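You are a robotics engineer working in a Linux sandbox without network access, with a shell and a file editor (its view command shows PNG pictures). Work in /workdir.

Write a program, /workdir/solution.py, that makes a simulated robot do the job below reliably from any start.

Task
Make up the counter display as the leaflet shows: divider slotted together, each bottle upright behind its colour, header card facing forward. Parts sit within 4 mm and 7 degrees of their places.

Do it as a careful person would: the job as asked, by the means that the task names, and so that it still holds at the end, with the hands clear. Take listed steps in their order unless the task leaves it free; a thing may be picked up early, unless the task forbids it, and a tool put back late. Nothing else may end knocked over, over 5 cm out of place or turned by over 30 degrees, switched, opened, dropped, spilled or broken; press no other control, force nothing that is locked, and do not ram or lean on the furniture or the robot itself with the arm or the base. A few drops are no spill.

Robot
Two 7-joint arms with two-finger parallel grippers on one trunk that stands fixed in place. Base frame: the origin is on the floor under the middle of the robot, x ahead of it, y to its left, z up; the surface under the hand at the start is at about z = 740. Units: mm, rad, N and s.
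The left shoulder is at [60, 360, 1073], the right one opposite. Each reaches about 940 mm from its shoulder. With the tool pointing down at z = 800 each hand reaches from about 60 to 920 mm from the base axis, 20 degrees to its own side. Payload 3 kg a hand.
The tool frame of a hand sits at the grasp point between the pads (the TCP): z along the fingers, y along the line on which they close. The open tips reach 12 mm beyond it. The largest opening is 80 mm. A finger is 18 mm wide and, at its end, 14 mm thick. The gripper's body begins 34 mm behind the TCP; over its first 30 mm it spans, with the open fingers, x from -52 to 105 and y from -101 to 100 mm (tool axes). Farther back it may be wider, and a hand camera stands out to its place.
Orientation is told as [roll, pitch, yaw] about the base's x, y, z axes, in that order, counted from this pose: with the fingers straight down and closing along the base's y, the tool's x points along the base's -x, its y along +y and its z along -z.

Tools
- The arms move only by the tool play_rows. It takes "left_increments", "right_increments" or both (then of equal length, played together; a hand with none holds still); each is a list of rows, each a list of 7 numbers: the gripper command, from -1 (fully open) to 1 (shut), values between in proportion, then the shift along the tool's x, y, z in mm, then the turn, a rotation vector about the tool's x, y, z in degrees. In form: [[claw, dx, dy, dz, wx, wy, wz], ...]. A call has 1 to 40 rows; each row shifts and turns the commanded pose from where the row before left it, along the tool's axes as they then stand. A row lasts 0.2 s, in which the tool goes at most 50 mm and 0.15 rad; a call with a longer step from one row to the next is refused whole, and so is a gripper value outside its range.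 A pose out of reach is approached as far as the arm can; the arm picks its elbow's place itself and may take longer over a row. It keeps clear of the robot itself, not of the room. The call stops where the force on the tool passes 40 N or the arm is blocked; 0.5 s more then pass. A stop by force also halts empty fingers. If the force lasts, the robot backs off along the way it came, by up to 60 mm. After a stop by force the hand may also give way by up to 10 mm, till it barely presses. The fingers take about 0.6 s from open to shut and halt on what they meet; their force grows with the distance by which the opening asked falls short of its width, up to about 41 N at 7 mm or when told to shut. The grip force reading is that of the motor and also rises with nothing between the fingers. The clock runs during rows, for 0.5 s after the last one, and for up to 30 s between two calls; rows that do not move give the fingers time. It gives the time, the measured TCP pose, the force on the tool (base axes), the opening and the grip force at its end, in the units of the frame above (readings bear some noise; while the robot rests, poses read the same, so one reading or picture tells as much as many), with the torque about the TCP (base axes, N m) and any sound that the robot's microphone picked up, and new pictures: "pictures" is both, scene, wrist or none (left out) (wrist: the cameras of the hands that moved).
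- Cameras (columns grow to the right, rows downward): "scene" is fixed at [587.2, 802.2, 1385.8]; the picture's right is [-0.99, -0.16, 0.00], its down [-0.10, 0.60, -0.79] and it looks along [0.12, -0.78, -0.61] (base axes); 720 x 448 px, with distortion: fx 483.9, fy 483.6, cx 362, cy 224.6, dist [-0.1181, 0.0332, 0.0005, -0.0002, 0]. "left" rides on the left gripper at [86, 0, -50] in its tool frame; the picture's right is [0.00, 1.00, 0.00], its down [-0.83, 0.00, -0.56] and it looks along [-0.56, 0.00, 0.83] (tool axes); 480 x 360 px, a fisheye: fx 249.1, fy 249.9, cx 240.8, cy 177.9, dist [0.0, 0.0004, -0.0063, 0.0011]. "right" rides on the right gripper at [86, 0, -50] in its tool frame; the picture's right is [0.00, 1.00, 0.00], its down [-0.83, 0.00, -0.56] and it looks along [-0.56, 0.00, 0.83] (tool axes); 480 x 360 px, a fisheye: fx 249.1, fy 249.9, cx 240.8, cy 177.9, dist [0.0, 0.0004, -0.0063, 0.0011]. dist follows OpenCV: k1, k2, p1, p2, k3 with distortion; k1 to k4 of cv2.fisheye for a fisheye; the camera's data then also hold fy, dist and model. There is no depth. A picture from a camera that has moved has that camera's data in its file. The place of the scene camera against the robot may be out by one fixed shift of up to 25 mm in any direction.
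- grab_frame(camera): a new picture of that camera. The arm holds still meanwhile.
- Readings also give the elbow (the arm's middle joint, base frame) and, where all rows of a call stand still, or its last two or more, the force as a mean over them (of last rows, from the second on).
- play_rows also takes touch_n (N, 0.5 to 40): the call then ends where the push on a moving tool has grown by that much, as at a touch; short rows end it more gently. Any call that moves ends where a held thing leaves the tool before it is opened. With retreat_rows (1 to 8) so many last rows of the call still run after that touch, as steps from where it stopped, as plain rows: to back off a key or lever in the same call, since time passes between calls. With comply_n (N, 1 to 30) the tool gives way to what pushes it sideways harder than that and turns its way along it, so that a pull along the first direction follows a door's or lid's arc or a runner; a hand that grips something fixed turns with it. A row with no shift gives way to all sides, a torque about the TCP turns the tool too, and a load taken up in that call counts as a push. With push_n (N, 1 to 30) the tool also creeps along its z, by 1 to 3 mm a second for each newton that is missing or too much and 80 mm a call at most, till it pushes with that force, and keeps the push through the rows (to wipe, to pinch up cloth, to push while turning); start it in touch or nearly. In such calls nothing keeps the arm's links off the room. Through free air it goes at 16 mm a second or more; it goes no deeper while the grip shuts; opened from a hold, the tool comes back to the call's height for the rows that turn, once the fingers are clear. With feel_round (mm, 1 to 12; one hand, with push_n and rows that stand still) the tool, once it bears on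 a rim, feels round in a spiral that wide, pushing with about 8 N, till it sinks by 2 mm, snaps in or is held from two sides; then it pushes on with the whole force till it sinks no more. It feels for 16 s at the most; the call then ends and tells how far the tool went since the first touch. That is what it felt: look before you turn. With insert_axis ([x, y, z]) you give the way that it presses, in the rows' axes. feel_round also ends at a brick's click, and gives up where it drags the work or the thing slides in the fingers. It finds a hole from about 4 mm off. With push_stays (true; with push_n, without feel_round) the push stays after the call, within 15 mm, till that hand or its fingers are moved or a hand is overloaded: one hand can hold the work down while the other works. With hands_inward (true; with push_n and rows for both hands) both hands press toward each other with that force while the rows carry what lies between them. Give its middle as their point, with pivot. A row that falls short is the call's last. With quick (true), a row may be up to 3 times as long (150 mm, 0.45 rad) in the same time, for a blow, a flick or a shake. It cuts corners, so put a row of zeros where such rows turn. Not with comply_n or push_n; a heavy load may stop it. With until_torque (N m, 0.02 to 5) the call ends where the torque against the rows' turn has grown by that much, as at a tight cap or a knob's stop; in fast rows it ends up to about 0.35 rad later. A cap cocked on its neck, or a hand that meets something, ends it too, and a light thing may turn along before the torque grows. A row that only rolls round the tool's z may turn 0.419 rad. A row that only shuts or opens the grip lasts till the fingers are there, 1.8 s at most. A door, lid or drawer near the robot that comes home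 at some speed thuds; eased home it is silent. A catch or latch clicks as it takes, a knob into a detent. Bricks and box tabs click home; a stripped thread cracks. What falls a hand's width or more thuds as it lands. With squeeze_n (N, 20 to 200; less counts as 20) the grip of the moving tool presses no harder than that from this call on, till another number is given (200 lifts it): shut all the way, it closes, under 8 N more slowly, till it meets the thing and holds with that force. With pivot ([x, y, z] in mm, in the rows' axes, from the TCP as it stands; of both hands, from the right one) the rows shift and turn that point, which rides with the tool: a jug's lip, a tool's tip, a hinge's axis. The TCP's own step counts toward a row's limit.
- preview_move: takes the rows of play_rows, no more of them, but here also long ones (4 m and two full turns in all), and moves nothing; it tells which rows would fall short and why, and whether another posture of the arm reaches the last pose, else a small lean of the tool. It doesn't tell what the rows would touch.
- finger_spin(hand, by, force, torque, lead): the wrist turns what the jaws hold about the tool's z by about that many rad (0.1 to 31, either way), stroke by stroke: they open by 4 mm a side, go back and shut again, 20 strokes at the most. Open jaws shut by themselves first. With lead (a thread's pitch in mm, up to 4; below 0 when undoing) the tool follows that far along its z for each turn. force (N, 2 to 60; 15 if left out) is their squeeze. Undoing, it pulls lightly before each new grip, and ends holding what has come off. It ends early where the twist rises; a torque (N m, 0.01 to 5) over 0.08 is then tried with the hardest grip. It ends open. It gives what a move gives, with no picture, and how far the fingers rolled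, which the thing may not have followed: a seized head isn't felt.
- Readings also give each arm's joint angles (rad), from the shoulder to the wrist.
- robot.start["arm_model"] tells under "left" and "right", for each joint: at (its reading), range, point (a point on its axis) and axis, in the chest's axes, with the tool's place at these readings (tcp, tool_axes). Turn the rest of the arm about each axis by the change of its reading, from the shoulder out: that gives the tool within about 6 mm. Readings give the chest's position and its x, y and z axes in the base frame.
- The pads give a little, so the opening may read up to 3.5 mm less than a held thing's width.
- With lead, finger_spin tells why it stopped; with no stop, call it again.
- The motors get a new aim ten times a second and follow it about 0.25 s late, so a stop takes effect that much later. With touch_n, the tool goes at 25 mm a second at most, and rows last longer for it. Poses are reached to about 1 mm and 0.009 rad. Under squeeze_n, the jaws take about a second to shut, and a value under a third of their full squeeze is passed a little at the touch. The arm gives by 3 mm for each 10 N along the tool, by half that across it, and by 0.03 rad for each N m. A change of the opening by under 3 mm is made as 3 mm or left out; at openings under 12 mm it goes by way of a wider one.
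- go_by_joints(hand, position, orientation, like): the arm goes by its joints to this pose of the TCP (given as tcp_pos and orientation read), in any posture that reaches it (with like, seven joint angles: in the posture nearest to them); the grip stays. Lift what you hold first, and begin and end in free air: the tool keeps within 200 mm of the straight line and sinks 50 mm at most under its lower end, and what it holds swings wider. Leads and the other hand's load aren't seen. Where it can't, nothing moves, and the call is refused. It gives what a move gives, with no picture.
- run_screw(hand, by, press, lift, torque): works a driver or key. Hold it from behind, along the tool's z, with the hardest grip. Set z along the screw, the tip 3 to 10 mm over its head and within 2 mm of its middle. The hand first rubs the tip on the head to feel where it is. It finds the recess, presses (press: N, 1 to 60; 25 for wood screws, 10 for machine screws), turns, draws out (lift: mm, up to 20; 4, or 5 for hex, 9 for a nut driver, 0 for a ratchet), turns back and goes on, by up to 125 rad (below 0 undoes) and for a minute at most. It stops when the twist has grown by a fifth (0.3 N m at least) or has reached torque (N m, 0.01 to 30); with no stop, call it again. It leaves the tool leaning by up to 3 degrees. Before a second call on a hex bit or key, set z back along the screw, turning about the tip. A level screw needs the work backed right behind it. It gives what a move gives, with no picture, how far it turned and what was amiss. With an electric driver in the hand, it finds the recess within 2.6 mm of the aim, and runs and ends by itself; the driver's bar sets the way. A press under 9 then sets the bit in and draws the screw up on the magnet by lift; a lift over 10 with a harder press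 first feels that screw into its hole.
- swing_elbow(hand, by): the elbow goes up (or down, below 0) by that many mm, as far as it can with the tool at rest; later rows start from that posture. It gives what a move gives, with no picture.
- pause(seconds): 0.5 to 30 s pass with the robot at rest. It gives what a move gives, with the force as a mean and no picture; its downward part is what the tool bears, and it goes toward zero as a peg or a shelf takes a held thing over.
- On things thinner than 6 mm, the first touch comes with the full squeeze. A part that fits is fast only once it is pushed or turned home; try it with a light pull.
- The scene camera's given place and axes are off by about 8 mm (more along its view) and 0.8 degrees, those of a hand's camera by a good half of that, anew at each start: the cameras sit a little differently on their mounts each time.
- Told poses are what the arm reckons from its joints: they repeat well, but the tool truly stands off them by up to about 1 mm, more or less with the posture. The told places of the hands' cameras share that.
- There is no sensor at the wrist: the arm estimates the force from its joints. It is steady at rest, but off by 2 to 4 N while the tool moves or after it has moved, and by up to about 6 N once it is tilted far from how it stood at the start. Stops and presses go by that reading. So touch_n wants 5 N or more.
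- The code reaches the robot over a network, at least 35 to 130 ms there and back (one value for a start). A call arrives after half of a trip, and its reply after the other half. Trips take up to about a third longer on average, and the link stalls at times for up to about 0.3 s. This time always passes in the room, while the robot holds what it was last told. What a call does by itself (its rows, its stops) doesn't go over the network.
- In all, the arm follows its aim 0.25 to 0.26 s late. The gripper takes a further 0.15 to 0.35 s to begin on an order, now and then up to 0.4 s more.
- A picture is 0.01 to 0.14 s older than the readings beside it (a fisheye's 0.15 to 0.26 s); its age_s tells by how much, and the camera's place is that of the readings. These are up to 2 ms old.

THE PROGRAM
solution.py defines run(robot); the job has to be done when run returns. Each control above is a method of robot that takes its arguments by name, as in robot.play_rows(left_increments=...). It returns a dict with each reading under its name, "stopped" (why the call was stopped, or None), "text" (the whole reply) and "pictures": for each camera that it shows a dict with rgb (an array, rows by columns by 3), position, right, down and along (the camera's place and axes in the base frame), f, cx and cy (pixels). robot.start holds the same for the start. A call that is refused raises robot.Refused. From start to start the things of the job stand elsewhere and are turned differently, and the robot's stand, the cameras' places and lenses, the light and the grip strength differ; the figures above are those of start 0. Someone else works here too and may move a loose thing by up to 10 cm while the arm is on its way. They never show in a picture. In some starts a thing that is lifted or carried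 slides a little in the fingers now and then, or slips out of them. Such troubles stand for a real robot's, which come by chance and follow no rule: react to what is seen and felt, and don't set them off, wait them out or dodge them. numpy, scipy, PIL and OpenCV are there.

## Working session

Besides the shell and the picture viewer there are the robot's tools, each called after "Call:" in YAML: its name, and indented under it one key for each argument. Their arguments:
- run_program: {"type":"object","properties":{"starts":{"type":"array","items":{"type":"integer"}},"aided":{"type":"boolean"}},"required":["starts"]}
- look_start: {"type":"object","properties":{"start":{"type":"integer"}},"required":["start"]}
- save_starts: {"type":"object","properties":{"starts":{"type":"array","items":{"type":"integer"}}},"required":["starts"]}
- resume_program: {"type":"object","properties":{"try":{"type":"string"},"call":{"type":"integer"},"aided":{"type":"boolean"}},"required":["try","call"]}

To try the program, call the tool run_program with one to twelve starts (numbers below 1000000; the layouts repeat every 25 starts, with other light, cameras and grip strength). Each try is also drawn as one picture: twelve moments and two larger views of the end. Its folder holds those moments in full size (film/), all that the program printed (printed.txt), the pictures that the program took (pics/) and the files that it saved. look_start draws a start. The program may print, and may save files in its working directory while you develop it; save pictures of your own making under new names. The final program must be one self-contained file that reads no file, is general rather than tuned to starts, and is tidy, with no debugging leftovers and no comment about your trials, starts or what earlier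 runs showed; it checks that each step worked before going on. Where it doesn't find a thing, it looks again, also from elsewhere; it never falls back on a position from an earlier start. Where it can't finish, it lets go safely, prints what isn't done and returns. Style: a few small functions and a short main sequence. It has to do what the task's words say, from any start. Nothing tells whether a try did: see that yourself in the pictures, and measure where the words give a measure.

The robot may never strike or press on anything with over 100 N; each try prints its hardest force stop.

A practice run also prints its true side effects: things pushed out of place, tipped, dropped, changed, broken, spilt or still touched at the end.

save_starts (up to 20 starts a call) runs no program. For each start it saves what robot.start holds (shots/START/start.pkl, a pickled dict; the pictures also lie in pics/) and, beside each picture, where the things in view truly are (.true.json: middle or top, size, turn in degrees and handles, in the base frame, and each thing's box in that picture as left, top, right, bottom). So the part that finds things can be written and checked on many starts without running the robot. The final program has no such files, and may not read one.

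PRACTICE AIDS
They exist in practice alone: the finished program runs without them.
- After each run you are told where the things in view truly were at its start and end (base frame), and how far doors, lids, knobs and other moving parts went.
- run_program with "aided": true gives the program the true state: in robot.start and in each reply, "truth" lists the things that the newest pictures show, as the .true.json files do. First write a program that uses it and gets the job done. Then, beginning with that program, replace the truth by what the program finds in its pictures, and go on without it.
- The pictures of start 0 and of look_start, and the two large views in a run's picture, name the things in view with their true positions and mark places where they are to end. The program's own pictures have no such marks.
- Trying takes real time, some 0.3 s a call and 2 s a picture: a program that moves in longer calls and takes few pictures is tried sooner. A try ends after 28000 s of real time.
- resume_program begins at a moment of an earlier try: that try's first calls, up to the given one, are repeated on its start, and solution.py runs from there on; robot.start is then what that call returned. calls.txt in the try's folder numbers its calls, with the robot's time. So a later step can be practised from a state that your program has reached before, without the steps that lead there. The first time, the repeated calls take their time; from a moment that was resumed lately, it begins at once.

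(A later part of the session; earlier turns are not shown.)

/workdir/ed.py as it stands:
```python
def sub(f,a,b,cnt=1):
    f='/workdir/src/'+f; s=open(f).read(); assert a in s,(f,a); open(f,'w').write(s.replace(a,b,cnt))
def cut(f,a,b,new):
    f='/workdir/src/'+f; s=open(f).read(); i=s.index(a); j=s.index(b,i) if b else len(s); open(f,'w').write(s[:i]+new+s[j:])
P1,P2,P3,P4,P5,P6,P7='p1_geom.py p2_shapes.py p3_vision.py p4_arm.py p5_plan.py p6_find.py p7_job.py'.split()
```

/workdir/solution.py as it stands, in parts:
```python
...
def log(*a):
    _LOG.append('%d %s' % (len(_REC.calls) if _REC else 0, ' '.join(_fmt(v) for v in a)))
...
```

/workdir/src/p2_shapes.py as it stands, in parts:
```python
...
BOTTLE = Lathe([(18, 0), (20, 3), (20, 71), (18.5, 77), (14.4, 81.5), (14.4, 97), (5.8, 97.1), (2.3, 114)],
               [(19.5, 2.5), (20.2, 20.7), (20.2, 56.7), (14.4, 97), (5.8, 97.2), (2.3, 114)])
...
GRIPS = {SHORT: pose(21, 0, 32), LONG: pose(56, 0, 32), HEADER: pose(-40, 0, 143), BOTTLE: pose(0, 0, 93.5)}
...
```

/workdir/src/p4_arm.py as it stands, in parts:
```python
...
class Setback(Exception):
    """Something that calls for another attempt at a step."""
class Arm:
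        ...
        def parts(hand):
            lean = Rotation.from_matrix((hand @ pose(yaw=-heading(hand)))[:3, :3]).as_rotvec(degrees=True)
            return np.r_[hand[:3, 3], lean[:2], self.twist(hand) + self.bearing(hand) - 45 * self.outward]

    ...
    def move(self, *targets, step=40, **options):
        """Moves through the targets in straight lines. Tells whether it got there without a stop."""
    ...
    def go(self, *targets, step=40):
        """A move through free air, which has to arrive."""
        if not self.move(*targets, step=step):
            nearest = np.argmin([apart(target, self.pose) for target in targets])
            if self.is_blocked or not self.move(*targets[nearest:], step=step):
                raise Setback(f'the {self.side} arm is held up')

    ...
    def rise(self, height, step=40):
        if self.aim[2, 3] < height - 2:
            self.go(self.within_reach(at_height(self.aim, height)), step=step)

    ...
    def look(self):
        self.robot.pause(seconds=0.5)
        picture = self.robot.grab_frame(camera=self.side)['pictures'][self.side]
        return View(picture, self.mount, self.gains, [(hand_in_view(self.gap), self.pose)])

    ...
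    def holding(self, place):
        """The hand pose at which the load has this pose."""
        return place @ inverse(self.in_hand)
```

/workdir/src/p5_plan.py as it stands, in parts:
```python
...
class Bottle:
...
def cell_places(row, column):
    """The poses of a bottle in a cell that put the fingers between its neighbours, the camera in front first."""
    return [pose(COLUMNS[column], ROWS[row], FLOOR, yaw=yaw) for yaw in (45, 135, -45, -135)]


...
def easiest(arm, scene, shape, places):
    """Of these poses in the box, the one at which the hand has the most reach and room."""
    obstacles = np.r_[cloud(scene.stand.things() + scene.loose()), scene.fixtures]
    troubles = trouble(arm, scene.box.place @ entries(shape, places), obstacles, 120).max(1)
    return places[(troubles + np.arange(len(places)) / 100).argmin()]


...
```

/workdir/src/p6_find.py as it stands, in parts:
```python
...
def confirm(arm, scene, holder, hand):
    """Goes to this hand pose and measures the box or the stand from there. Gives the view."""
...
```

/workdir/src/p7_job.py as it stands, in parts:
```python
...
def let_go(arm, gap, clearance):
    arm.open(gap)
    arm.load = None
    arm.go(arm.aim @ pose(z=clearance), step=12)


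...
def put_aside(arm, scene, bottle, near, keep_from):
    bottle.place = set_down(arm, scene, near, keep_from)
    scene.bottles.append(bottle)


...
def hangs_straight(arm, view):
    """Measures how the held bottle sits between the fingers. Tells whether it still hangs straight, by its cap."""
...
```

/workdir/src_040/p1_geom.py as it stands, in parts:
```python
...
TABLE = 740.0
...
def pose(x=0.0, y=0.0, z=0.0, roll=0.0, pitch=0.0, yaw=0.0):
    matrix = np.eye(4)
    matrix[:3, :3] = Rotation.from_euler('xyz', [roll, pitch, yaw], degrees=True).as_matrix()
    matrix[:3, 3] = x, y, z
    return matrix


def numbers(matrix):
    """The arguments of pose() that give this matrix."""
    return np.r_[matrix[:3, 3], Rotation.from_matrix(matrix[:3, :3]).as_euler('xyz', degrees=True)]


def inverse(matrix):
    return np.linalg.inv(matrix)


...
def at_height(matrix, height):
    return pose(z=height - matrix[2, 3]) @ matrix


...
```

```bash
cd /workdir && sed -n 1,300p src/p7*.py
```

```text
# ---------------------------------------------------------------- handling

def close_on(arm, hand, thickness):
    """Comes down along the fingers onto this pose and grips something that thick."""
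    start, gap = arm.aim, 40 * (1 - arm.claw)
    arm.go(hand @ pose(z=(inverse(hand) @ start)[2, 3]), step=15)
    if arm.move(hand, step=10, touch_n=8):
        arm.open(0)
        if max(thickness - 4, 1) < arm.gap < thickness + 1.5:
            return
        arm.open(gap)
    arm.go(start, step=15)
    raise Setback('a grip missed')


def let_go(arm, gap, clearance):
    arm.open(gap)
    arm.load = None
    arm.go(arm.aim @ pose(z=clearance), step=12)


def set_down(arm, scene, near, keep_from):
    """Puts the load on the free spot nearest to one place and well away from others. Gives its pose there."""
    place = free_place(arm, scene, near, keep_from)
    log('set down', numbers(arm.holding(place)))  #D
    reach(arm, scene, pose(z=40 if arm.load in CARDS.values() else 26) @ arm.holding(place))
    arm.move(pose(z=-6) @ arm.holding(place), step=4, touch_n=5)
    let_go(arm, arm.gap + 21, 45)
    return place


# ---------------------------------------------------------------- the box and the stand

def grip_holder(arm, scene, holder, grip, thickness):
    """Grips what is at this pose in the frame of the box or the stand, after a last look from just above it."""
    arm.open(thickness + 19)
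    confirm(arm, scene, holder, holder.place @ grip @ pose(z=35))
    close_on(arm, holder.place @ grip, thickness)


def slide(arm, scene, holder, goal, grip, thickness):
    """Slides the box or the stand over the table."""
    confirm(arm, scene, holder, over(arm, holder.place, 945, heading(grip)))
    grip_holder(arm, scene, holder, grip, thickness)
    arm.move(*(between(holder.place, goal)[1:] @ grip), step=14)
    place = arm.pose @ inverse(grip)
    holder.place, holder.shifted = pose(*place[:2, 3], TABLE, yaw=heading(place)), True
    let_go(arm, thickness + 19, 35)
    confirm(arm, scene, holder, over(arm, holder.place, 945, heading(grip)))


def place_box(left, right, scene):
    """Slides the box to where both arms can work in it, after taking bottles out of its way."""
    stand = scene.stand
    on_stand = [(STAND, pose()), (HEADER, HEADER_ASIDE), *((CARDS[name], local) for name, local in stand.parts.items())]
    stand_things = [(shape, base @ local) for shape, local in on_stand for base in (stand.place, plan_stand(stand, left))]
    for cleared in range(4):
        remaining, place, drag = plan_box(scene, left, right, np.r_[cloud(scene.loose() + stand_things), scene.fixtures])
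        if remaining < 6 or cleared == 3 or right.load:
            break
        bottle = min(scene.bottles, key=lambda each: apart(each.place, place))
        move_bottle(right, scene, bottle, bottle.place, keep_from=[place])
    if drag:
        slide(drag[0], scene, scene.box, place, drag[1], 3)
    scene.box.settled = scene.box.place


def keep_box_in_reach(left, right, scene):
    if apart(scene.box.place, scene.box.settled) > 15:
        place_box(left, right, scene)


def pull_stand(arm, scene):
    """Draws the stand toward the arm, if the header is out of reach."""
    goal = plan_stand(scene.stand, arm)
    if apart(goal, scene.stand.place) > 10:
        slide(arm, scene, scene.stand, goal, pose(0, SLOTS[0], 48), 3)


def stand_back(arm, scene):
    """Slides the empty stand back to where it stood."""
    if scene.stand.shifted and not scene.stand.parts and apart(scene.stand.place, scene.stand.home) > 25:
        slide(arm, scene, scene.stand, scene.stand.home, pose(0, SLOTS[0], 26), 19)


# ---------------------------------------------------------------- the cards

def take_card(arm, scene, name):
    stand, shape = scene.stand, CARDS[name]
    grip_holder(arm, scene, stand, stand.parts[name] @ GRIPS[shape], 3)
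    x, _, z, _, pitch, _ = numbers(inverse(arm.pose) @ stand.place @ stand.parts[name])
    arm.load, arm.in_hand = shape, pose(x, 0, z, pitch=pitch)


def header_aside(arm, scene):
    """Slides the header along its slot, out of the way of the hand that takes the strips."""
    stand = scene.stand
    if not is_in_slot(arm, scene, 'header'):
        raise Setback('the header is not in its slot')
    take_card(arm, scene, 'header')
    lifted, aside = pose(0, SLOTS[4], 15), HEADER_ASIDE @ pose(z=1, roll=-1)
    way = lifted @ pose(stand.parts['header'][0, 3]), lifted @ pose(-80), aside
    arm.move(*(arm.holding(stand.place @ local) for local in way), step=8)
    released, expected = arm.pose @ arm.in_hand, stand.place
    let_go(arm, 22, 35)
    stand.parts['header'] = HEADER_ASIDE @ pose(roll=-2)
    search(arm, scene, stand)
    if apart(stand.place, expected) > 5:
        stand.parts['header'], stand.shifted = inverse(stand.place) @ released, True
        raise Setback('the stand moved along with the header')


def pinch_flat(arm, scene, strip):
    """Takes a strip that lies flat by its long edges, with a light grip."""
    shape = CARDS[strip.name]
    turns = [pose(yaw=turn) for turn in (0, 180)]
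    grips = np.array([turn @ pose(x, 0, 12) for turn in turns for x in ((-21, -28) if shape is SHORT else (22, -22))])
    troubles = trouble(arm, strip.place @ grips, scene.obstacles(), 60)
    log('pinch', troubles)  #D
    if troubles.min() > 12:
        raise Unfinished(f'the {strip.name} was dropped where the hand has no room')
    grip = grips[troubles.argmin()]
    arm.open(76)
    confirm(arm, scene, strip, strip.place @ grip @ pose(z=70))
    arm.go(strip.place @ grip @ pose(z=8), step=15)
    arm.move(strip.place @ grip @ pose(z=-5), step=1, touch_n=5)
    arm.go(arm.aim @ pose(z=0.5))
    arm.open(0, squeeze_n=20)
    if not 54 < arm.gap < 60:
        let_go(arm, 76, 60)
        raise Setback('a grip missed')
    arm.load, arm.in_hand = shape, inverse(grip) @ FLAT @ pose(yaw=heading(grip))


def turn_upright(arm, scene):
    """Has the other hand take the flat strip by its end and turn it upright, and takes it back from above."""
    helper, shape = arm.other, arm.load
    end = pose(shape.half_length - 4, 0, 12, pitch=90) @ pose(yaw=180)
    meeting = pose(520, 60 * arm.outward, 1010, yaw=-90 * arm.outward)
    reach(arm, scene, meeting)
    hand, in_hand = arm.pose @ arm.in_hand @ end, inverse(GRIPS[shape] @ pose(z=12))
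    helper.open(24)
    helper.go(hand @ pose(z=200), hand @ pose(z=45))
    try:
        close_on(helper, hand, 3)
        helper.load, helper.in_hand = shape, inverse(end)
        let_go(arm, 80, 130)
        helper.go(helper.holding(meeting @ in_hand), step=20)
        arm.open(22, squeeze_n=200)
        close_on(arm, meeting, 3)
        arm.load, arm.in_hand = shape, in_hand
    finally:
        let_go(helper, 24, 45)
        helper.go(helper.aim @ pose(z=180))
        helper.park()


def is_held_deep(arm, view):
    """Whether the held strip's top edge, which passes close by the camera, shows at full width against the dark pads."""
    pixels = view.project(apply(arm.pose, grid([-10], np.arange(-13, 13.1, 0.2), [-9, -5, -1]))).reshape(-1, 3, 2)
    red = uniform_filter1d(sample(view.smooth, pixels)[..., 0] * (sample(view.warmth, pixels) > 0.2), 3, axis=0)
    darkest, brightest = (extreme(red, 25, axis=0, mode='constant') for extreme in (minimum_filter1d, maximum_filter1d))
    pads = np.percentile(sample(view.smooth, pixels)[..., 0], 20, axis=0)
    return (darkest > np.maximum(1.5 * pads, 0.85 * brightest)).any()


def finds_corner(arm, view):
    """Measures the held card by its lower corner against the table. Tells whether that is about where it should be."""
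    along, across = np.arange(-9, 9, 0.1), np.arange(-5, 5.1, 0.1)
    points = apply(arm.pose @ arm.in_hand, grid(along - arm.load.half_length, across, [0]))
    warmth = sample(view.warmth, view.project(points).reshape(len(along), -1, 2))
    ridge = warmth.max(1)
    rise = ridge[20:] - ridge[:-20]
    if ridge[0] > -0.1 or rise.max() < 0.35:
        log('no corner', ridge[0], rise.max())  #D
        return False
    inside = warmth[rise.argmax() + 20]
    x, y = along[rise.argmax() + 10], across[inside > (inside.max() + ridge[0]) / 2].mean()
    log('corner', x, y, rise.max(), ridge[0])  #D
    arm.in_hand = arm.in_hand @ pose(x, y)
    return True


def seen_from_side(arm, scene, eye):
    """How the held card sits between the fingers, as the other hand's camera shows it from this pose."""
    helper, shape = arm.other, arm.load
    helper.swing(eye)
    view = helper.look()
    helper.park()
    view.blockers += [(hand_in_view(arm.gap), arm.pose), *scene.things()]
    guesses = (search_edges(view, shape, arm.pose @ pose(pitch=pitch) @ inverse(GRIPS[shape]), {X: 24, Z: 24, PITCH: 4})
               for pitch in np.arange(-12, 91, 6) * -np.sign(GRIPS[shape][0, 3]))
    place, quality = best(fit(view, shape, guess, (X, Z, PITCH)) for guess in guesses)
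    usual = fit(view, shape, search_edges(view, shape, arm.pose @ arm.in_hand, {X: 8, Z: 4, PITCH: 2}), (X, Z, PITCH))
    log('from side', numbers(inverse(arm.pose) @ place @ GRIPS[shape])[[0, 2, 4]], quality, 'near', numbers(inverse(arm.pose) @ usual[0] @ GRIPS[shape])[[0, 2, 4]], usual[1])  #D
    return inverse(arm.pose) @ (usual[0] if usual[1] > quality - 0.08 or quality < 0.4 else place)


def roll_level(arm, place):
    """Sets a card that has slid on its lowest corner and rolls it level about that, so that it turns between the fingers.

    Tells whether it then stands at this pose on the table.
    """
    tilt, gripped = np.degrees(np.arctan2(arm.in_hand[0, 2], arm.in_hand[2, 2])), inverse(arm.in_hand)[:3, 3]
    corner = pose(np.sign(tilt) * arm.load.half_length)
    tilted = (place @ corner @ pose(angle / 4, pitch=angle) @ inverse(corner) for angle in np.linspace(tilt, 0, 9))
    way = [pose(*apply(card, gripped), yaw=heading(place)) for card in tilted]
    arm.go(at_height(way[0], arm.aim[2, 3]), pose(z=12) @ way[0], step=25)
    arm.move(*way, step=5, touch_n=16)
    return apart(arm.pose, way[-1]) < 5 and not arm.move(pose(z=-9) @ way[-1], step=2, touch_n=9)


def grip_afresh(arm, scene):
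    """Looks at the held card from the side. If it has slid, stands it between barely open fingers and grips it anew.

    Tells whether that was needed.
    """
    (place, eye), grip = open_spot(arm, scene), GRIPS[arm.load]
    for count in range(8):
        reach(arm, scene, at_height(place @ grip, TABLE + 240))
        arm.in_hand = seen_from_side(arm, scene, eye)
        x, _, z, _, pitch, _ = numbers(arm.in_hand @ grip)
        if abs(x) < 7 and abs(z) < 4 and abs(pitch) < 2.5:
            arm.in_hand = pose(x) @ inverse(grip)
            return count > 0
        if roll_level(arm, place):
            arm.open(8)
            arm.go(place @ grip, step=4)
            arm.open(0)
            arm.in_hand = inverse(arm.pose) @ place
    raise Unfinished("a card doesn't stay straight between the fingers")


def lookout(arm):
    """Where the card is held, counted from its place, for the camera to see both it and the whole box beside it."""
    beside = -np.copysign(75, arm.mount[0, 3])
    return {LONG: pose(-55, beside, 196), SHORT: pose(-55, 0, 126), HEADER: pose(0, 35, 125)}[arm.load]


def way_in(shape, slot):
    """A card's way into the box as (x, y, z, pitch) of its leading lower corner, counted from where that ends.

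    That corner dips in first and finds its wall. A short strip straddles the long one beside the notch, and stands it
    upright at the x given as slot before it slides into the notch. The header finds the box's raised back.
    """
    if shape is LONG:
        return [(-5, 0, 54, 4), (-5, 0, 39, 4), (5.5, 0, 39, 4), (5.5, 0, 39, 0), (4.5, 0, 33, 0), (4, 0, 3, 0)]
    if shape is SHORT:
        end = 2.5 + np.clip(slot, -1, 1)
        return [(slot, 9, 61, 4), (slot, 9, 50, 4), (-2.5, 9, 48, 4), (-2.5, 9, 43, 4), (3.5, 9, 43, 4), (3.5, 9, 43, 0),
                (end, 9, 34, 0), (end, 0, 34, 0), (end, 0, 3, 0)]
    return [(-4.5, -2.5, 64, 2), (-4.5, -2.5, 49, 2), (-4.5, 3.5, 49, 2), (-4.5, 3, 42, 2), (3.5, 2.5, 42, 2),
            (3, 2.5, 42, 0), (1.5, 1, 35, 0), (1, 0.5, 3, 0)]


def find_notch(arm, scene, view, local):
    """How far the long strip's notch lies from where it is expected, as x and y of the short strip at this pose in the box."""
    expected, blockers = scene.box.place @ PLACES['long strip'], scene.things(but='long strip') + arm.carried()
    place, quality = fit(view, LONG, search_edges(view, LONG, expected, {Y: 3}, blockers), ON_TABLE, blockers)
    log('long', numbers(inverse(expected) @ place), quality)  #D
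    if quality < 0.4:
        raise Setback("the long strip doesn't stand")
    return (inverse(scene.box.place @ local) @ place @ inverse(PLACES['long strip']) @ local)[:2, 3].clip(-1.5, 1.5)


def lower_card(arm, place, slot):
    """Lowers the held card into the box, with a halt at each bend of its way. Tells whether it came down to the floor."""
    end = np.sign(GRIPS[arm.load][0, 3])
    corner = pose(end * arm.load.half_length)
    way = [arm.holding(place @ corner @ pose(end * x, y, z, pitch=end * pitch) @ inverse(corner))
           for x, y, z, pitch in way_in(arm.load, slot)]
    arm.go(at_height(way[0], arm.aim[2, 3]), step=15)
    if (arm.move(pose(z=10) @ way[0], step=15, touch_n=7)
            and arm.move(*np.repeat(way, 3, 0)[2:-2], step=5, touch_n=11 if arm.load is HEADER else 7)):
        arm.move(pose(z=-9) @ way[-1], step=1.5, touch_n=5)
    log('seated', numbers(inverse(place) @ arm.pose @ arm.in_hand))  #D
    return (inverse(place) @ arm.pose @ arm.in_hand)[2, 3] < 9


def across_strip(arm):
    """How the brightness changes across the long strip's top between the fingers, in steps of 0.1 mm."""
    view, offsets = arm.look(), np.arange(-80, 81) / 10
    pixels = view.project(apply(arm.pose @ arm.in_hand, grid(np.arange(-24, 40, 2), offsets, [58])))
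    return np.gradient(sample(view.smooth, pixels.reshape(-1, len(offsets), 2)).mean((0, 2)))


def stand_free(arm):
    """Lets the long strip come to rest between barely open fingers, until it is seen to stay upright."""
    upright = across_strip(arm)
    for _ in range(4):
        arm.open(0)
        arm.open(4)
        arm.robot.pause(seconds=2)
        arm.open(8)
        shifts = [np.correlate(across_strip(arm), upright, 'same').argmax() - len(upright) // 2 for _ in range(3)]
        log('tilt', shifts)  #D
        if np.abs(shifts).max() < 12 and np.ptp(shifts) < 6:
            return
```

```bash
cd /workdir && sed -n 300,600p src/p7*.py; cat build.py harness.txt ed.py
```

```text
def insert_card(arm, scene, name):
    """Lowers the held card into its place. If it has slid or is blocked, it is gripped afresh for another try."""
    box, shape, is_wary = scene.box, CARDS[name], True
    local = easiest(arm, scene, shape, card_places(name))
    for aside in (0, 0, 0, 1, -1, 0, 1, -1):
        view = confirm(arm, scene, box, arm.within_reach(arm.holding(box.place @ local @ lookout(arm))))
        has_corner = shape is not LONG and finds_corner(arm, view)
        looks_right = has_corner if shape is HEADER else is_held_deep(arm, view)
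        log('looks right', looks_right)  #D
        if looks_right or not is_wary:
            slot, notch = find_notch(arm, scene, view, local) if shape is SHORT else (0, aside * (shape is HEADER))
            box.parts[name] = local
            if lower_card(arm, box.place @ local @ pose(aside, notch), slot):
                if shape is LONG:
                    stand_free(arm)
                return let_go(arm, 16, 35)
            del box.parts[name]
            arm.rise(arm.aim[2, 3] + 65, step=4)
        is_wary = grip_afresh(arm, scene) or looks_right
    raise Unfinished(f"the {name} doesn't go in")


def centre_long_strip(arm, scene):
    """Lifts the long strip off the box's floor and sets it on the midline, where the short ones can catch it."""
    box, seen = scene.box, scene.box.parts['long strip']
    local = pose(seen[0, 3], MIDLINE, FLOOR, yaw=180 * round(heading(seen) / 180))
    grip_holder(arm, scene, box, seen @ GRIPS[LONG], 3)
    arm.load, arm.in_hand, box.parts['long strip'] = LONG, inverse(GRIPS[LONG]), local
    arm.go(*(arm.holding(box.place @ pose(z=2) @ each) for each in (seen, local)), step=2)
    arm.move(arm.holding(box.place @ pose(z=-5) @ local), step=1.5, touch_n=5)
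    stand_free(arm)
    let_go(arm, 16, 35)


def fetch_card(arm, scene, name):
    """Takes a card from the stand, or from where it has fallen."""
    if is_in_slot(arm, scene, name):
        take_card(arm, scene, name)
        del scene.stand.parts[name]
    else:
        pinch_flat(arm, scene, find_fallen(arm, scene, name))


def check_card(arm, scene, name):
    box = scene.box
    turn = 45 if arm.twist(box.place @ box.parts[name]) < 0 else -45
    spot = inverse(box.parts[name]) @ pose(yaw=heading(box.parts[name]))
    if not find_card(arm, scene, box, name, spot, turn, {X: 3, Y: 5, YAW: 2}):
        del box.parts[name]
        raise Setback(f"the {name} isn't in its place")


def put_card(arm, scene, name):
    """Lowers a card into the box and checks that it stands in its place."""
    box = scene.box
    if not box.parts:
        keep_box_in_reach(arm, arm.other, scene)
    if not arm.load and name not in box.parts:
        fetch_card(arm, scene, name)
    if arm.load and arm.in_hand[2, 2] < 0.5:
        turn_upright(arm, scene)
    if arm.load:
        insert_card(arm, scene, name)
    check_card(arm, scene, name)
    if name == 'long strip' and abs(box.parts[name][1, 3] - MIDLINE) > 2:
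        log('CENTRE')  #D
        centre_long_strip(arm, scene)
        check_card(arm, scene, name)


# ---------------------------------------------------------------- the bottles

def grip_bottle(arm, scene, bottle):
    """Grips a loose bottle. One that stands gets a last look from just above it."""
    find_bottle(arm, scene, bottle)
    hand, drawback = bottle_grip(arm, bottle.place, scene.obstacles(but=bottle))
    log('bottle grip', numbers(hand), drawback)  #D
    if drawback > 16:
        raise Setback(f'a {bottle.colour} bottle is out of reach or leaves the hand no room')
    seen = pose(*bottle.place[:3, 3], yaw=heading(hand)) if is_upright(bottle.place) else bottle.place
    thickness = 28.8 if (inverse(seen) @ hand)[2, 3] > 80 else 40
    arm.open(thickness + 19.2)
    arm.travel(hand @ pose(z=45))
    if is_upright(seen):
        measure_bottle(arm, scene, bottle)
        if apart(bottle.place, seen) > 8 or not is_upright(bottle.place):
            raise Setback('a bottle is not where it was')
    close_on(arm, pose(*(bottle.place - seen)[:3, 3]) @ hand, thickness)
    arm.load, arm.in_hand = BOTTLE, inverse(hand) @ seen
    scene.bottles.remove(bottle)
    scene.handled.add(bottle.colour)


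def put_aside(arm, scene, bottle, near, keep_from):
    bottle.place = set_down(arm, scene, near, keep_from)
    scene.bottles.append(bottle)


def awkwardness(arm, scene, bottle):
    return np.inf if arm.load else bottle_grip(arm, bottle.place, scene.obstacles(but=bottle))[1]


def move_bottle(arm, scene, bottle, near, keep_from):
    """Moves a loose bottle to a free spot, with the other hand if that has a much better grip on it."""
    if awkwardness(arm.other, scene, bottle) + 4 < awkwardness(arm, scene, bottle):
        arm = arm.other
    grip_bottle(arm, scene, bottle)
    put_aside(arm, scene, bottle, near, keep_from)


def stand_up(arm, scene, bottle):
    """Stands up a bottle that lies, after moving the neighbours that leave the hand no room."""
    find_bottle(min(arm, arm.other, key=lambda each: each.strain(facing(each, bottle.place))), scene, bottle)
    for other in sorted(scene.bottles, key=lambda each: apart(each.middle(), bottle.middle()))[1:5]:
        if min(awkwardness(each, scene, bottle) for each in (arm, arm.other)) < 3:
            break
        if is_upright(other.place) and apart(other.middle(), bottle.middle()) < 170:
            move_bottle(arm, scene, other, other.place, keep_from=[bottle.middle(), scene.box.place])
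    for _ in range(3):
        if not is_upright(bottle.place):
            move_bottle(arm, scene, bottle, bottle.middle(), keep_from=[scene.box.place])


def nearest_bottle(scene, colour):
    """The distance from the box of the nearest loose bottle of this colour, and that bottle."""
    return min(((apart(each.place, scene.box.place), each) for each in scene.bottles if each.colour == colour),
               key=lambda pair: pair[0], default=(np.inf, None))


def take_bottle(arm, scene, colour):
    """Takes a loose bottle of this colour so that it hangs straight below the hand. Any that have fallen are stood up."""
    for bottle in [each for each in scene.bottles if not is_upright(each.place)]:
        stand_up(arm, scene, bottle)
    _, bottle = nearest_bottle(scene, colour)
    if bottle is None:
        raise Setback(f'no {colour} bottle is in sight')
    if awkwardness(arm, scene, bottle) > 12:
        move_bottle(arm, scene, bottle, bottle.place, keep_from=[scene.box.place])
    for _ in range(4):
        grip_bottle(arm, scene, bottle)
        if is_upright(arm.in_hand):
            return
        put_aside(arm, scene, bottle, bottle.middle(), keep_from=[scene.box.place])
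    raise Setback(f"a {colour} bottle can't be gripped from above")


def hangs_straight(arm, view):
    """Measures how the held bottle sits between the fingers. Tells whether it still hangs straight, by its cap."""
    if arm.gap < 20:
        arm.in_hand = inverse(NOZZLE_GRIP)
        return False
    held = arm.pose @ arm.in_hand
    guesses = (search_edges(view, BOTTLE, arm.pose @ pose(pitch=pitch) @ arm.in_hand, {X: 5, Y: 3, Z: 10})
               for pitch in range(-16, 17, 4))
    place, q = best(fit(view, BOTTLE, guess, (X, Y, Z, ROLL, PITCH)) for guess in guesses)
    log('bottle free', numbers(inverse(held) @ place), q)  #D
    is_straight = abs(numbers(inverse(held) @ place)[PITCH]) < 7
    if is_straight:
        place, q = fit(view, BOTTLE, search_edges(view, BOTTLE, held, {X: 3, Y: 2}), (X, Y))
    log('bottle_in_hand', numbers(inverse(arm.pose) @ place), q)  #D
    arm.in_hand = inverse(arm.pose) @ place
    return is_straight


def insert_bottle(arm, scene, cell):
    """Lowers the held bottle into its cell. If it has slid or is blocked, it is stood on the table to be gripped afresh."""
    box = scene.box
    local = easiest(arm, scene, BOTTLE, cell_places(*cell))
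    views = (confirm(arm, scene, box, arm.holding(box.place @ local @ pose(z=z))) for z in (130, 70))
    arm.rise(TABLE + GRIPS[BOTTLE][2, 3] + 15)
    if hangs_straight(arm, arm.look()) and all(hangs_straight(arm, view) for view in views):
        place, box.parts[cell] = box.place @ local, local
        if arm.move(*(arm.holding(place @ pose(z=z)) for z in (63, 4)), step=5, touch_n=7):
            arm.move(arm.holding(place @ pose(z=-5)), step=2, touch_n=5)
        log('seated', numbers(inverse(place) @ arm.pose @ arm.in_hand))  #D
        if (inverse(place) @ arm.pose @ arm.in_hand)[2, 3] < 12:
            return let_go(arm, 40, 45)
        del box.parts[cell]
        arm.rise(TABLE + 235, step=10)
    put_aside(arm, scene, Bottle(scene.labels[cell[1]], None), arm.pose, keep_from=[box.place])
    raise Setback("a bottle doesn't go in")


def put_bottle(arm, scene, cell):
    """Stands a bottle of the colour that the label asks for in this cell, unless one has dropped into it, and checks it."""
    box, colour = scene.box, scene.labels[cell[1]]
    if len(box.parts) < len(CARDS):
        keep_box_in_reach(arm.other, arm, scene)
    if not arm.load and cell not in box.parts:
        if any(map(scene.missing, COLOURS)):
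            find_bottles(arm, scene)
        if scene.missing(colour) and is_filled(arm, scene, cell):
            return
        take_bottle(arm, scene, colour)
    if arm.load:
        insert_bottle(arm, scene, cell)
    if not is_filled(arm, scene, cell):
        raise Setback("a bottle isn't in its cell")


def fill_row(arm, scene, row):
    """Fills a row, each time with the bottle that has the shortest way."""
    find_bottles(arm, scene)
    while cells := [(row, column) for column in range(len(COLUMNS)) if (row, column) not in scene.box.parts]:
        persist(put_bottle, arm, scene, min(cells, key=lambda cell: nearest_bottle(scene, scene.labels[cell[1]])[0]))


def bottles_back(arm, scene):
    """Puts back a bottle that isn't needed, if it had to be moved."""
    for bottle in list(scene.bottles):
        home = scene.homes.get(bottle.colour, bottle.place)
        if bottle.colour in scene.handled and apart(bottle.place, home) > 25:
            move_bottle(arm, scene, bottle, home, keep_from=[])


# ---------------------------------------------------------------- the job

def persist(step, *arguments):
    """Does a step, anew after each setback."""
    for _ in range(10):
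        try:
            return step(*arguments)
        except Setback as setback:
            reason = setback
            log('SETBACK', setback)  #D
    raise Unfinished(reason)


def make_up_display(left, right, scene):
    persist(survey, left, right, scene)
    persist(place_box, left, right, scene)
    persist(pull_stand, left, scene)
    scene.labels = persist(read_labels, (left, right), scene)
    log(scene.labels)  #D
    persist(header_aside, left, scene)
    for name in ('long strip', 'short strip 1', 'short strip 2', 'short strip 3'):
        persist(put_card, left, scene, name)
    for row in range(len(ROWS)):
        fill_row(right, scene, row)
    persist(put_card, left, scene, 'header')


def clear_away(arm, scene):
    if arm.load:
        set_down(arm, scene, arm.pose, keep_from=[scene.box.place])
    arm.park()


def attempt(robot, step, *arguments):
    """Does a step, and says what kept it from its end."""
    try:
        step(*arguments)
    except (Unfinished, Setback, robot.Refused) as reason:
        print(f'Stopped: {reason}.')
        log('STOPPED', reason)  #D


def report(scene):
    cards = [f'the {name}' for name in CARDS if name not in scene.box.parts]
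    bottles = len(ROWS) * len(COLUMNS) - sum(part not in CARDS for part in scene.box.parts)
    left_out = cards + [f'{bottles} of the bottles'] * (bottles > 0)
    print(f'Not in the display: {", ".join(left_out)}.' if left_out else 'The display is made up.')


def run(robot):
    left, right, scene = Arm(robot, 'left'), Arm(robot, 'right'), Scene()
    left.other, right.other = right, left
    attempt(robot, make_up_display, left, right, scene)
    for arm in sorted((left, right), key=lambda arm: arm.load is None):
        attempt(robot, clear_away, arm, scene)
    attempt(robot, persist, stand_back, left, scene)
    attempt(robot, persist, bottles_back, right, scene)
    for arm in (left, right):
        attempt(robot, arm.park)
    report(scene)
import sys,glob,os
src=''.join(open(f).read() for f in sorted(glob.glob('/workdir/src/p*.py')))
rp=(f'/workdir/runs/{sys.argv[1]}/rec.pkl',int(sys.argv[2])) if len(sys.argv)>2 else None
extra=open(os.environ['X']).read() if 'X' in os.environ else ''
open('/workdir/solution.py','w').write(src+open('/workdir/harness.txt').read()+f'_REPLAY = {rp!r}\n'+extra)
compile(open('/workdir/solution.py').read(),'s','exec')

# ======== dev harness
import pickle as _pickle, traceback as _tb, time as _time
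np.set_printoptions(suppress=True, linewidth=250, precision=2)
_LOG = []
_REC = None
def _fmt(a):
    if isinstance(a, (float, np.floating)): return '%.2f' % a
    if isinstance(a, np.ndarray): return '[' + ' '.join('%.1f' % v if abs(v) >= 1 or a.ndim == 1 and len(a) in (2, 3, 6) else '%.2f' % v for v in a.ravel()) + ']'
    if isinstance(a, (list, tuple)): return '(' + ' '.join(_fmt(v) for v in a) + ')'
    return str(a)
def log(*a):
    _LOG.append('%d %s' % (len(_REC.calls) if _REC else 0, ' '.join(_fmt(v) for v in a)))
def snap(arm):
    arm.robot.grab_frame(camera=arm.side)
    log('snap')
def _pack(reply):
    r = dict(reply); r.pop('text', None) if not r.get('stopped') else None
    r['pictures'] = {k: {**p, 'rgb': cv2.imencode('.png', p['rgb'], [cv2.IMWRITE_PNG_COMPRESSION, 1])[1].tobytes()} for k, p in (r.get('pictures') or {}).items()}
    return r
def _unpack(r):
    r = dict(r)
    r['pictures'] = {k: {**p, 'rgb': cv2.imdecode(np.frombuffer(p['rgb'], np.uint8), 1)} for k, p in r['pictures'].items()}
    return r
class _End(BaseException):
    pass
class _Recorder:
    def __init__(self, robot, old=None, upto=0):
        self.robot, self.old, self.upto, self.calls = robot, old, upto, []
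        self.Refused = robot.Refused if robot else type('Refused', (Exception,), {})
        self.start = _unpack(old['start']) if old else robot.start
    def __getattr__(self, name):
        def call(**kw):
            n = len(self.calls)
            if n < self.upto:
                c = self.old['calls'][n]
                assert c[0] == name, (n, c[0], name)
                self.calls.append(c)
                reply = _unpack(c[2])
            else:
                if self.robot is None: raise _End()
                reply = getattr(self.robot, name)(**kw)
                self.calls.append((name, kw, _pack(reply)))
            if 'ound' in reply.get('text', '') and 'sound' in reply.get('text', '').lower(): log('SOUND', [l for l in reply['text'].split('\n') if 'sound' in l.lower()])
            return reply
        return call
_run = run
def run(robot):
    global _REC
    old = _pickle.load(open(_REPLAY[0], 'rb')) if _REPLAY else None
    _REC = _Recorder(robot, old, _REPLAY[1] if _REPLAY else 0)
    t0 = _time.process_time()
    try:
        _run(_REC)
    except Exception:
        log(_tb.format_exc()); print(_tb.format_exc()[-60:])
    finally:
        log('cpu', _time.process_time() - t0)
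        open('log.txt', 'w').write('\n'.join(_LOG) + '\n')
        _pickle.dump({'start': _pack(_REC.start), 'calls': _REC.calls}, open('rec.pkl', 'wb'))
def sub(f,a,b,cnt=1):
    f='/workdir/src/'+f; s=open(f).read(); assert a in s,(f,a); open(f,'w').write(s.replace(a,b,cnt))
def cut(f,a,b,new):
    f='/workdir/src/'+f; s=open(f).read(); i=s.index(a); j=s.index(b,i) if b else len(s); open(f,'w').write(s[:i]+new+s[j:])
P1,P2,P3,P4,P5,P6,P7='p1_geom.py p2_shapes.py p3_vision.py p4_arm.py p5_plan.py p6_find.py p7_job.py'.split()
```

```bash
cd /workdir && cp -r src src_042pre && python - <<'E'
from ed import *
cut(P7,'def insert_bottle','def put_bottle','''def lower_bottle(arm, place):
    """Lowers the held bottle, and a little to each side if it lands on a divider. Tells whether it came down to the floor."""
    for x, y in ((0, 0), (2.5, 0), (-2.5, 0), (0, 2.5), (0, -2.5)):
        above, low, below = (arm.holding(place @ pose(x, y, z)) for z in (63, 4, -5))
        arm.go(at_height(arm.aim, max(arm.aim[2, 3], above[2, 3])), step=5)
        if arm.move(above, low, step=5, touch_n=7):
            arm.move(below, step=2, touch_n=5)
        height = (inverse(place) @ arm.pose @ arm.in_hand)[2, 3]
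        log('seated', numbers(inverse(place) @ arm.pose @ arm.in_hand))  #D
        if not 40 < height < 62:
            break
    return height < 12


def insert_bottle(arm, scene, cell):
    """Lowers the held bottle into its cell. If it has slid or is blocked, it is stood on the table to be gripped afresh."""
    box = scene.box
    local = easiest(arm, scene, BOTTLE, cell_places(*cell))
    views = (confirm(arm, scene, box, arm.holding(box.place @ local @ pose(z=z))) for z in (130, 70))
    arm.rise(TABLE + GRIPS[BOTTLE][2, 3] + 15)
    if hangs_straight(arm, arm.look()) and all(hangs_straight(arm, view) for view in views):
        box.parts[cell] = local
        if lower_bottle(arm, box.place @ local):
            return let_go(arm, 40, 45)
        del box.parts[cell]
        arm.rise(TABLE + 235, step=10)
    put_aside(arm, scene, Bottle(scene.labels[cell[1]], None), arm.pose, keep_from=[box.place])
    raise Setback("a bottle doesn't go in")


''')
sub(P7,'''        arm.go(at_height(arm.aim, max(arm.aim[2, 3], above[2, 3])), step=5)
''','''        arm.rise(above[2, 3], step=5)
''')
E
grep -n -B3 -A3 "doesn't go in" runs/041*start40*/log.txt | head -40; grep -h seated runs/03[5-7]*/log.txt | awk '{print $5}' | sort -n | awk '{a[NR]=$1} END{print NR; for(i=NR-12;i<=NR;i++) printf "%s ", a[i]}'
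```

```text
371-382   r [554.9 -236.0 827.5 0.0 0.0 -16.2] e [-0.7 -0.4 5.5 -0.0 0.4 0.1] g 27.70 F (1.30 1.30 1.70) stopped in row 5 (right hand): the force on the tool changed by as much as was asked; the commanded pose now lies on the row's line, as far along as the tool got
372-383   r [554.1 -236.2 833.0 0.0 0.4 -16.1] e [0.0 0.0 0.0 -0.1 0.0 0.0] g 48.80 F (1.00 1.60 1.20) 
373-384   r [554.4 -236.3 878.0 -0.0 0.4 -16.1] e [-0.9 -0.2 -0.0 -0.1 0.0 0.0] g 48.80 F (0.40 2.60 0.60) 
374:384 SETBACK a bottle doesn't go in
375-385   r [554.2 -236.2 990.0 -0.1 0.4 -16.1] e [-0.8 -0.1 0.2 0.1 0.0 -0.0] g 48.80 F (0.70 2.10 0.20) 
376-386   r [554.0 -236.2 990.1 -0.0 0.4 -16.1] e [-0.5 0.1 -0.4 0.0 0.0 -0.0] g 48.80 F (0.30 1.80 0.00) 
377-387   r swing [555.0 -235.0 990.0 0.0 0.0 14.2] e [0.9 0.2 0.0 -0.1 0.0 0.2] 
--
402-409   r [554.1 -235.6 827.5 0.0 0.0 -16.2] e [-0.6 -1.2 6.0 -0.4 0.2 -0.2] g 28.10 F (0.40 1.50 0.70) stopped in row 6 (right hand): the force on the tool changed by as much as was asked; the commanded pose now lies on the row's line, as far along as the tool got
403-410   r [553.2 -236.6 833.5 -0.4 0.2 -16.4] e [-0.9 0.6 -0.3 -0.0 0.0 0.0] g 48.80 F (0.70 2.10 0.20) 
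404-411   r [553.2 -236.1 878.4 -0.4 0.2 -16.4] e [-1.2 -0.4 0.2 -0.0 0.0 0.0] g 48.80 F (0.20 1.10 0.00) 
405:411 SETBACK a bottle doesn't go in
406-412   r [552.9 -236.2 990.0 -0.4 0.2 -16.4] e [-0.3 -0.8 -0.0 0.0 0.1 -0.1] g 48.80 F (0.40 1.40 0.00) 
407-413   r [552.8 -236.3 990.0 -0.4 0.2 -16.4] e [-0.2 -0.5 -0.2 -0.0 -0.0 0.0] g 48.80 F (0.50 1.80 -0.20) 
408-414   r swing [555.0 -235.0 990.0 0.0 0.0 14.2] e [0.3 0.1 -0.1 0.0 0.0 0.2] 
--
433-436   r [554.6 -235.4 827.5 0.0 0.0 -16.2] e [-0.6 -1.1 6.4 -0.4 0.0 -0.3] g 26.70 F (0.30 2.20 0.50) stopped in row 6 (right hand): the force on the tool changed by as much as was asked; the commanded pose now lies on the row's line, as far along as the tool got
434-437   r [553.7 -236.2 833.9 -0.4 0.0 -16.5] e [0.0 0.0 -0.1 0.0 0.0 -0.0] g 47.90 F (0.50 2.50 0.50) 
435-438   r [553.8 -235.9 878.9 -0.4 0.0 -16.5] e [0.3 0.3 -0.1 0.0 0.0 -0.0] g 47.90 F (0.20 1.80 0.90) 
436:438 SETBACK a bottle doesn't go in
437-439   r [553.9 -235.8 990.0 -0.4 0.0 -16.5] e [-0.2 -0.5 -0.0 0.1 0.0 -0.0] g 47.90 F (1.20 1.60 -0.70) 
438-440   r [553.8 -236.0 990.0 -0.4 0.0 -16.5] e [-0.1 -0.3 -0.4 -0.0 0.0 -0.0] g 47.90 F (1.10 1.30 -0.60) 
439-441   r swing [555.0 -235.0 990.0 0.0 0.0 14.2] e [0.3 0.3 -0.4 0.0 0.3 0.2] 
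--
464-463   r [556.1 -236.4 827.5 0.0 0.0 -16.6] e [-0.1 -0.4 6.4 -0.1 -0.0 0.2] g 27.70 F (1.40 1.60 1.00) stopped in row 6 (right hand): the force on the tool changed by as much as was asked; the commanded pose now lies on the row's line, as far along as the tool got
465-464   r [555.9 -236.7 833.9 -0.1 0.0 -16.4] e [-0.0 0.0 0.0 0.0 0.0 -0.0] g 48.80 F (1.30 2.00 1.00) 
466-465   r [555.9 -236.6 878.9 -0.1 0.0 -16.4] e [-0.3 -0.5 0.4 0.0 0.0 -0.0] g 48.80 F (0.00 2.20 1.10) 
467:465 SETBACK a bottle doesn't go in
468-466   r [555.8 -236.7 990.0 -0.1 0.0 -16.4] e [0.1 -0.1 0.4 0.0 -0.1 -0.0] g 48.80 F (0.20 2.10 -0.20) 
469-467   r [555.8 -236.7 990.1 -0.1 -0.0 -16.4] e [0.2 -0.0 -0.1 -0.0 0.0 0.0] g 48.80 F (-0.10 2.30 0.30) 
470-468   r swing [555.0 -235.0 990.0 0.0 0.0 14.2] e [0.5 0.2 0.0 0.0 0.1 0.2] 
--
495-490   r [555.9 -236.4 827.5 0.0 0.0 -16.5] e [1.4 0.6 6.0 0.0 -0.2 0.4] g 28.10 F (-0.80 1.80 0.00) stopped in row 6 (right hand): the force on the tool changed by as much as was asked; the commanded pose now lies on the row's line, as far along as the tool got
496-491   r [557.4 -236.2 833.5 0.0 -0.2 -16.1] e [0.0 0.0 0.0 0.0 0.0 -0.0] g 48.80 F (-0.80 1.90 0.00) 
497-492   r [557.3 -236.2 878.5 0.0 -0.2 -16.1] e [-1.0 -0.6 0.0 0.1 -0.1 -0.0] g 48.80 F (-0.30 1.50 1.30) 
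498:492 SETBACK a bottle doesn't go in
499-493   r [557.0 -236.2 990.0 0.0 -0.2 -16.1] e [-0.5 0.1 -0.2 -0.0 0.0 -0.0] g 48.80 F (1.40 1.60 0.00) 
500-494   r [556.9 -236.2 990.0 0.0 -0.2 -16.1] e [-0.8 -0.2 0.2 0.1 0.0 -0.0] g 48.80 F (-0.30 1.00 0.10) 
501-495   r swing [555.0 -235.0 990.0 0.0 0.0 14.2] e [0.2 -0.4 -0.1 0.1 -0.2 0.0] 
150
0.5 0.6 0.6 0.6 0.7 0.8 1.0 5.6 17.2 17.5 23.3 25.8 71.3 
```

```bash
cd /workdir && python build.py && ls runs | tail -3
```

```text
041_start38
041_start39
041_start40
```

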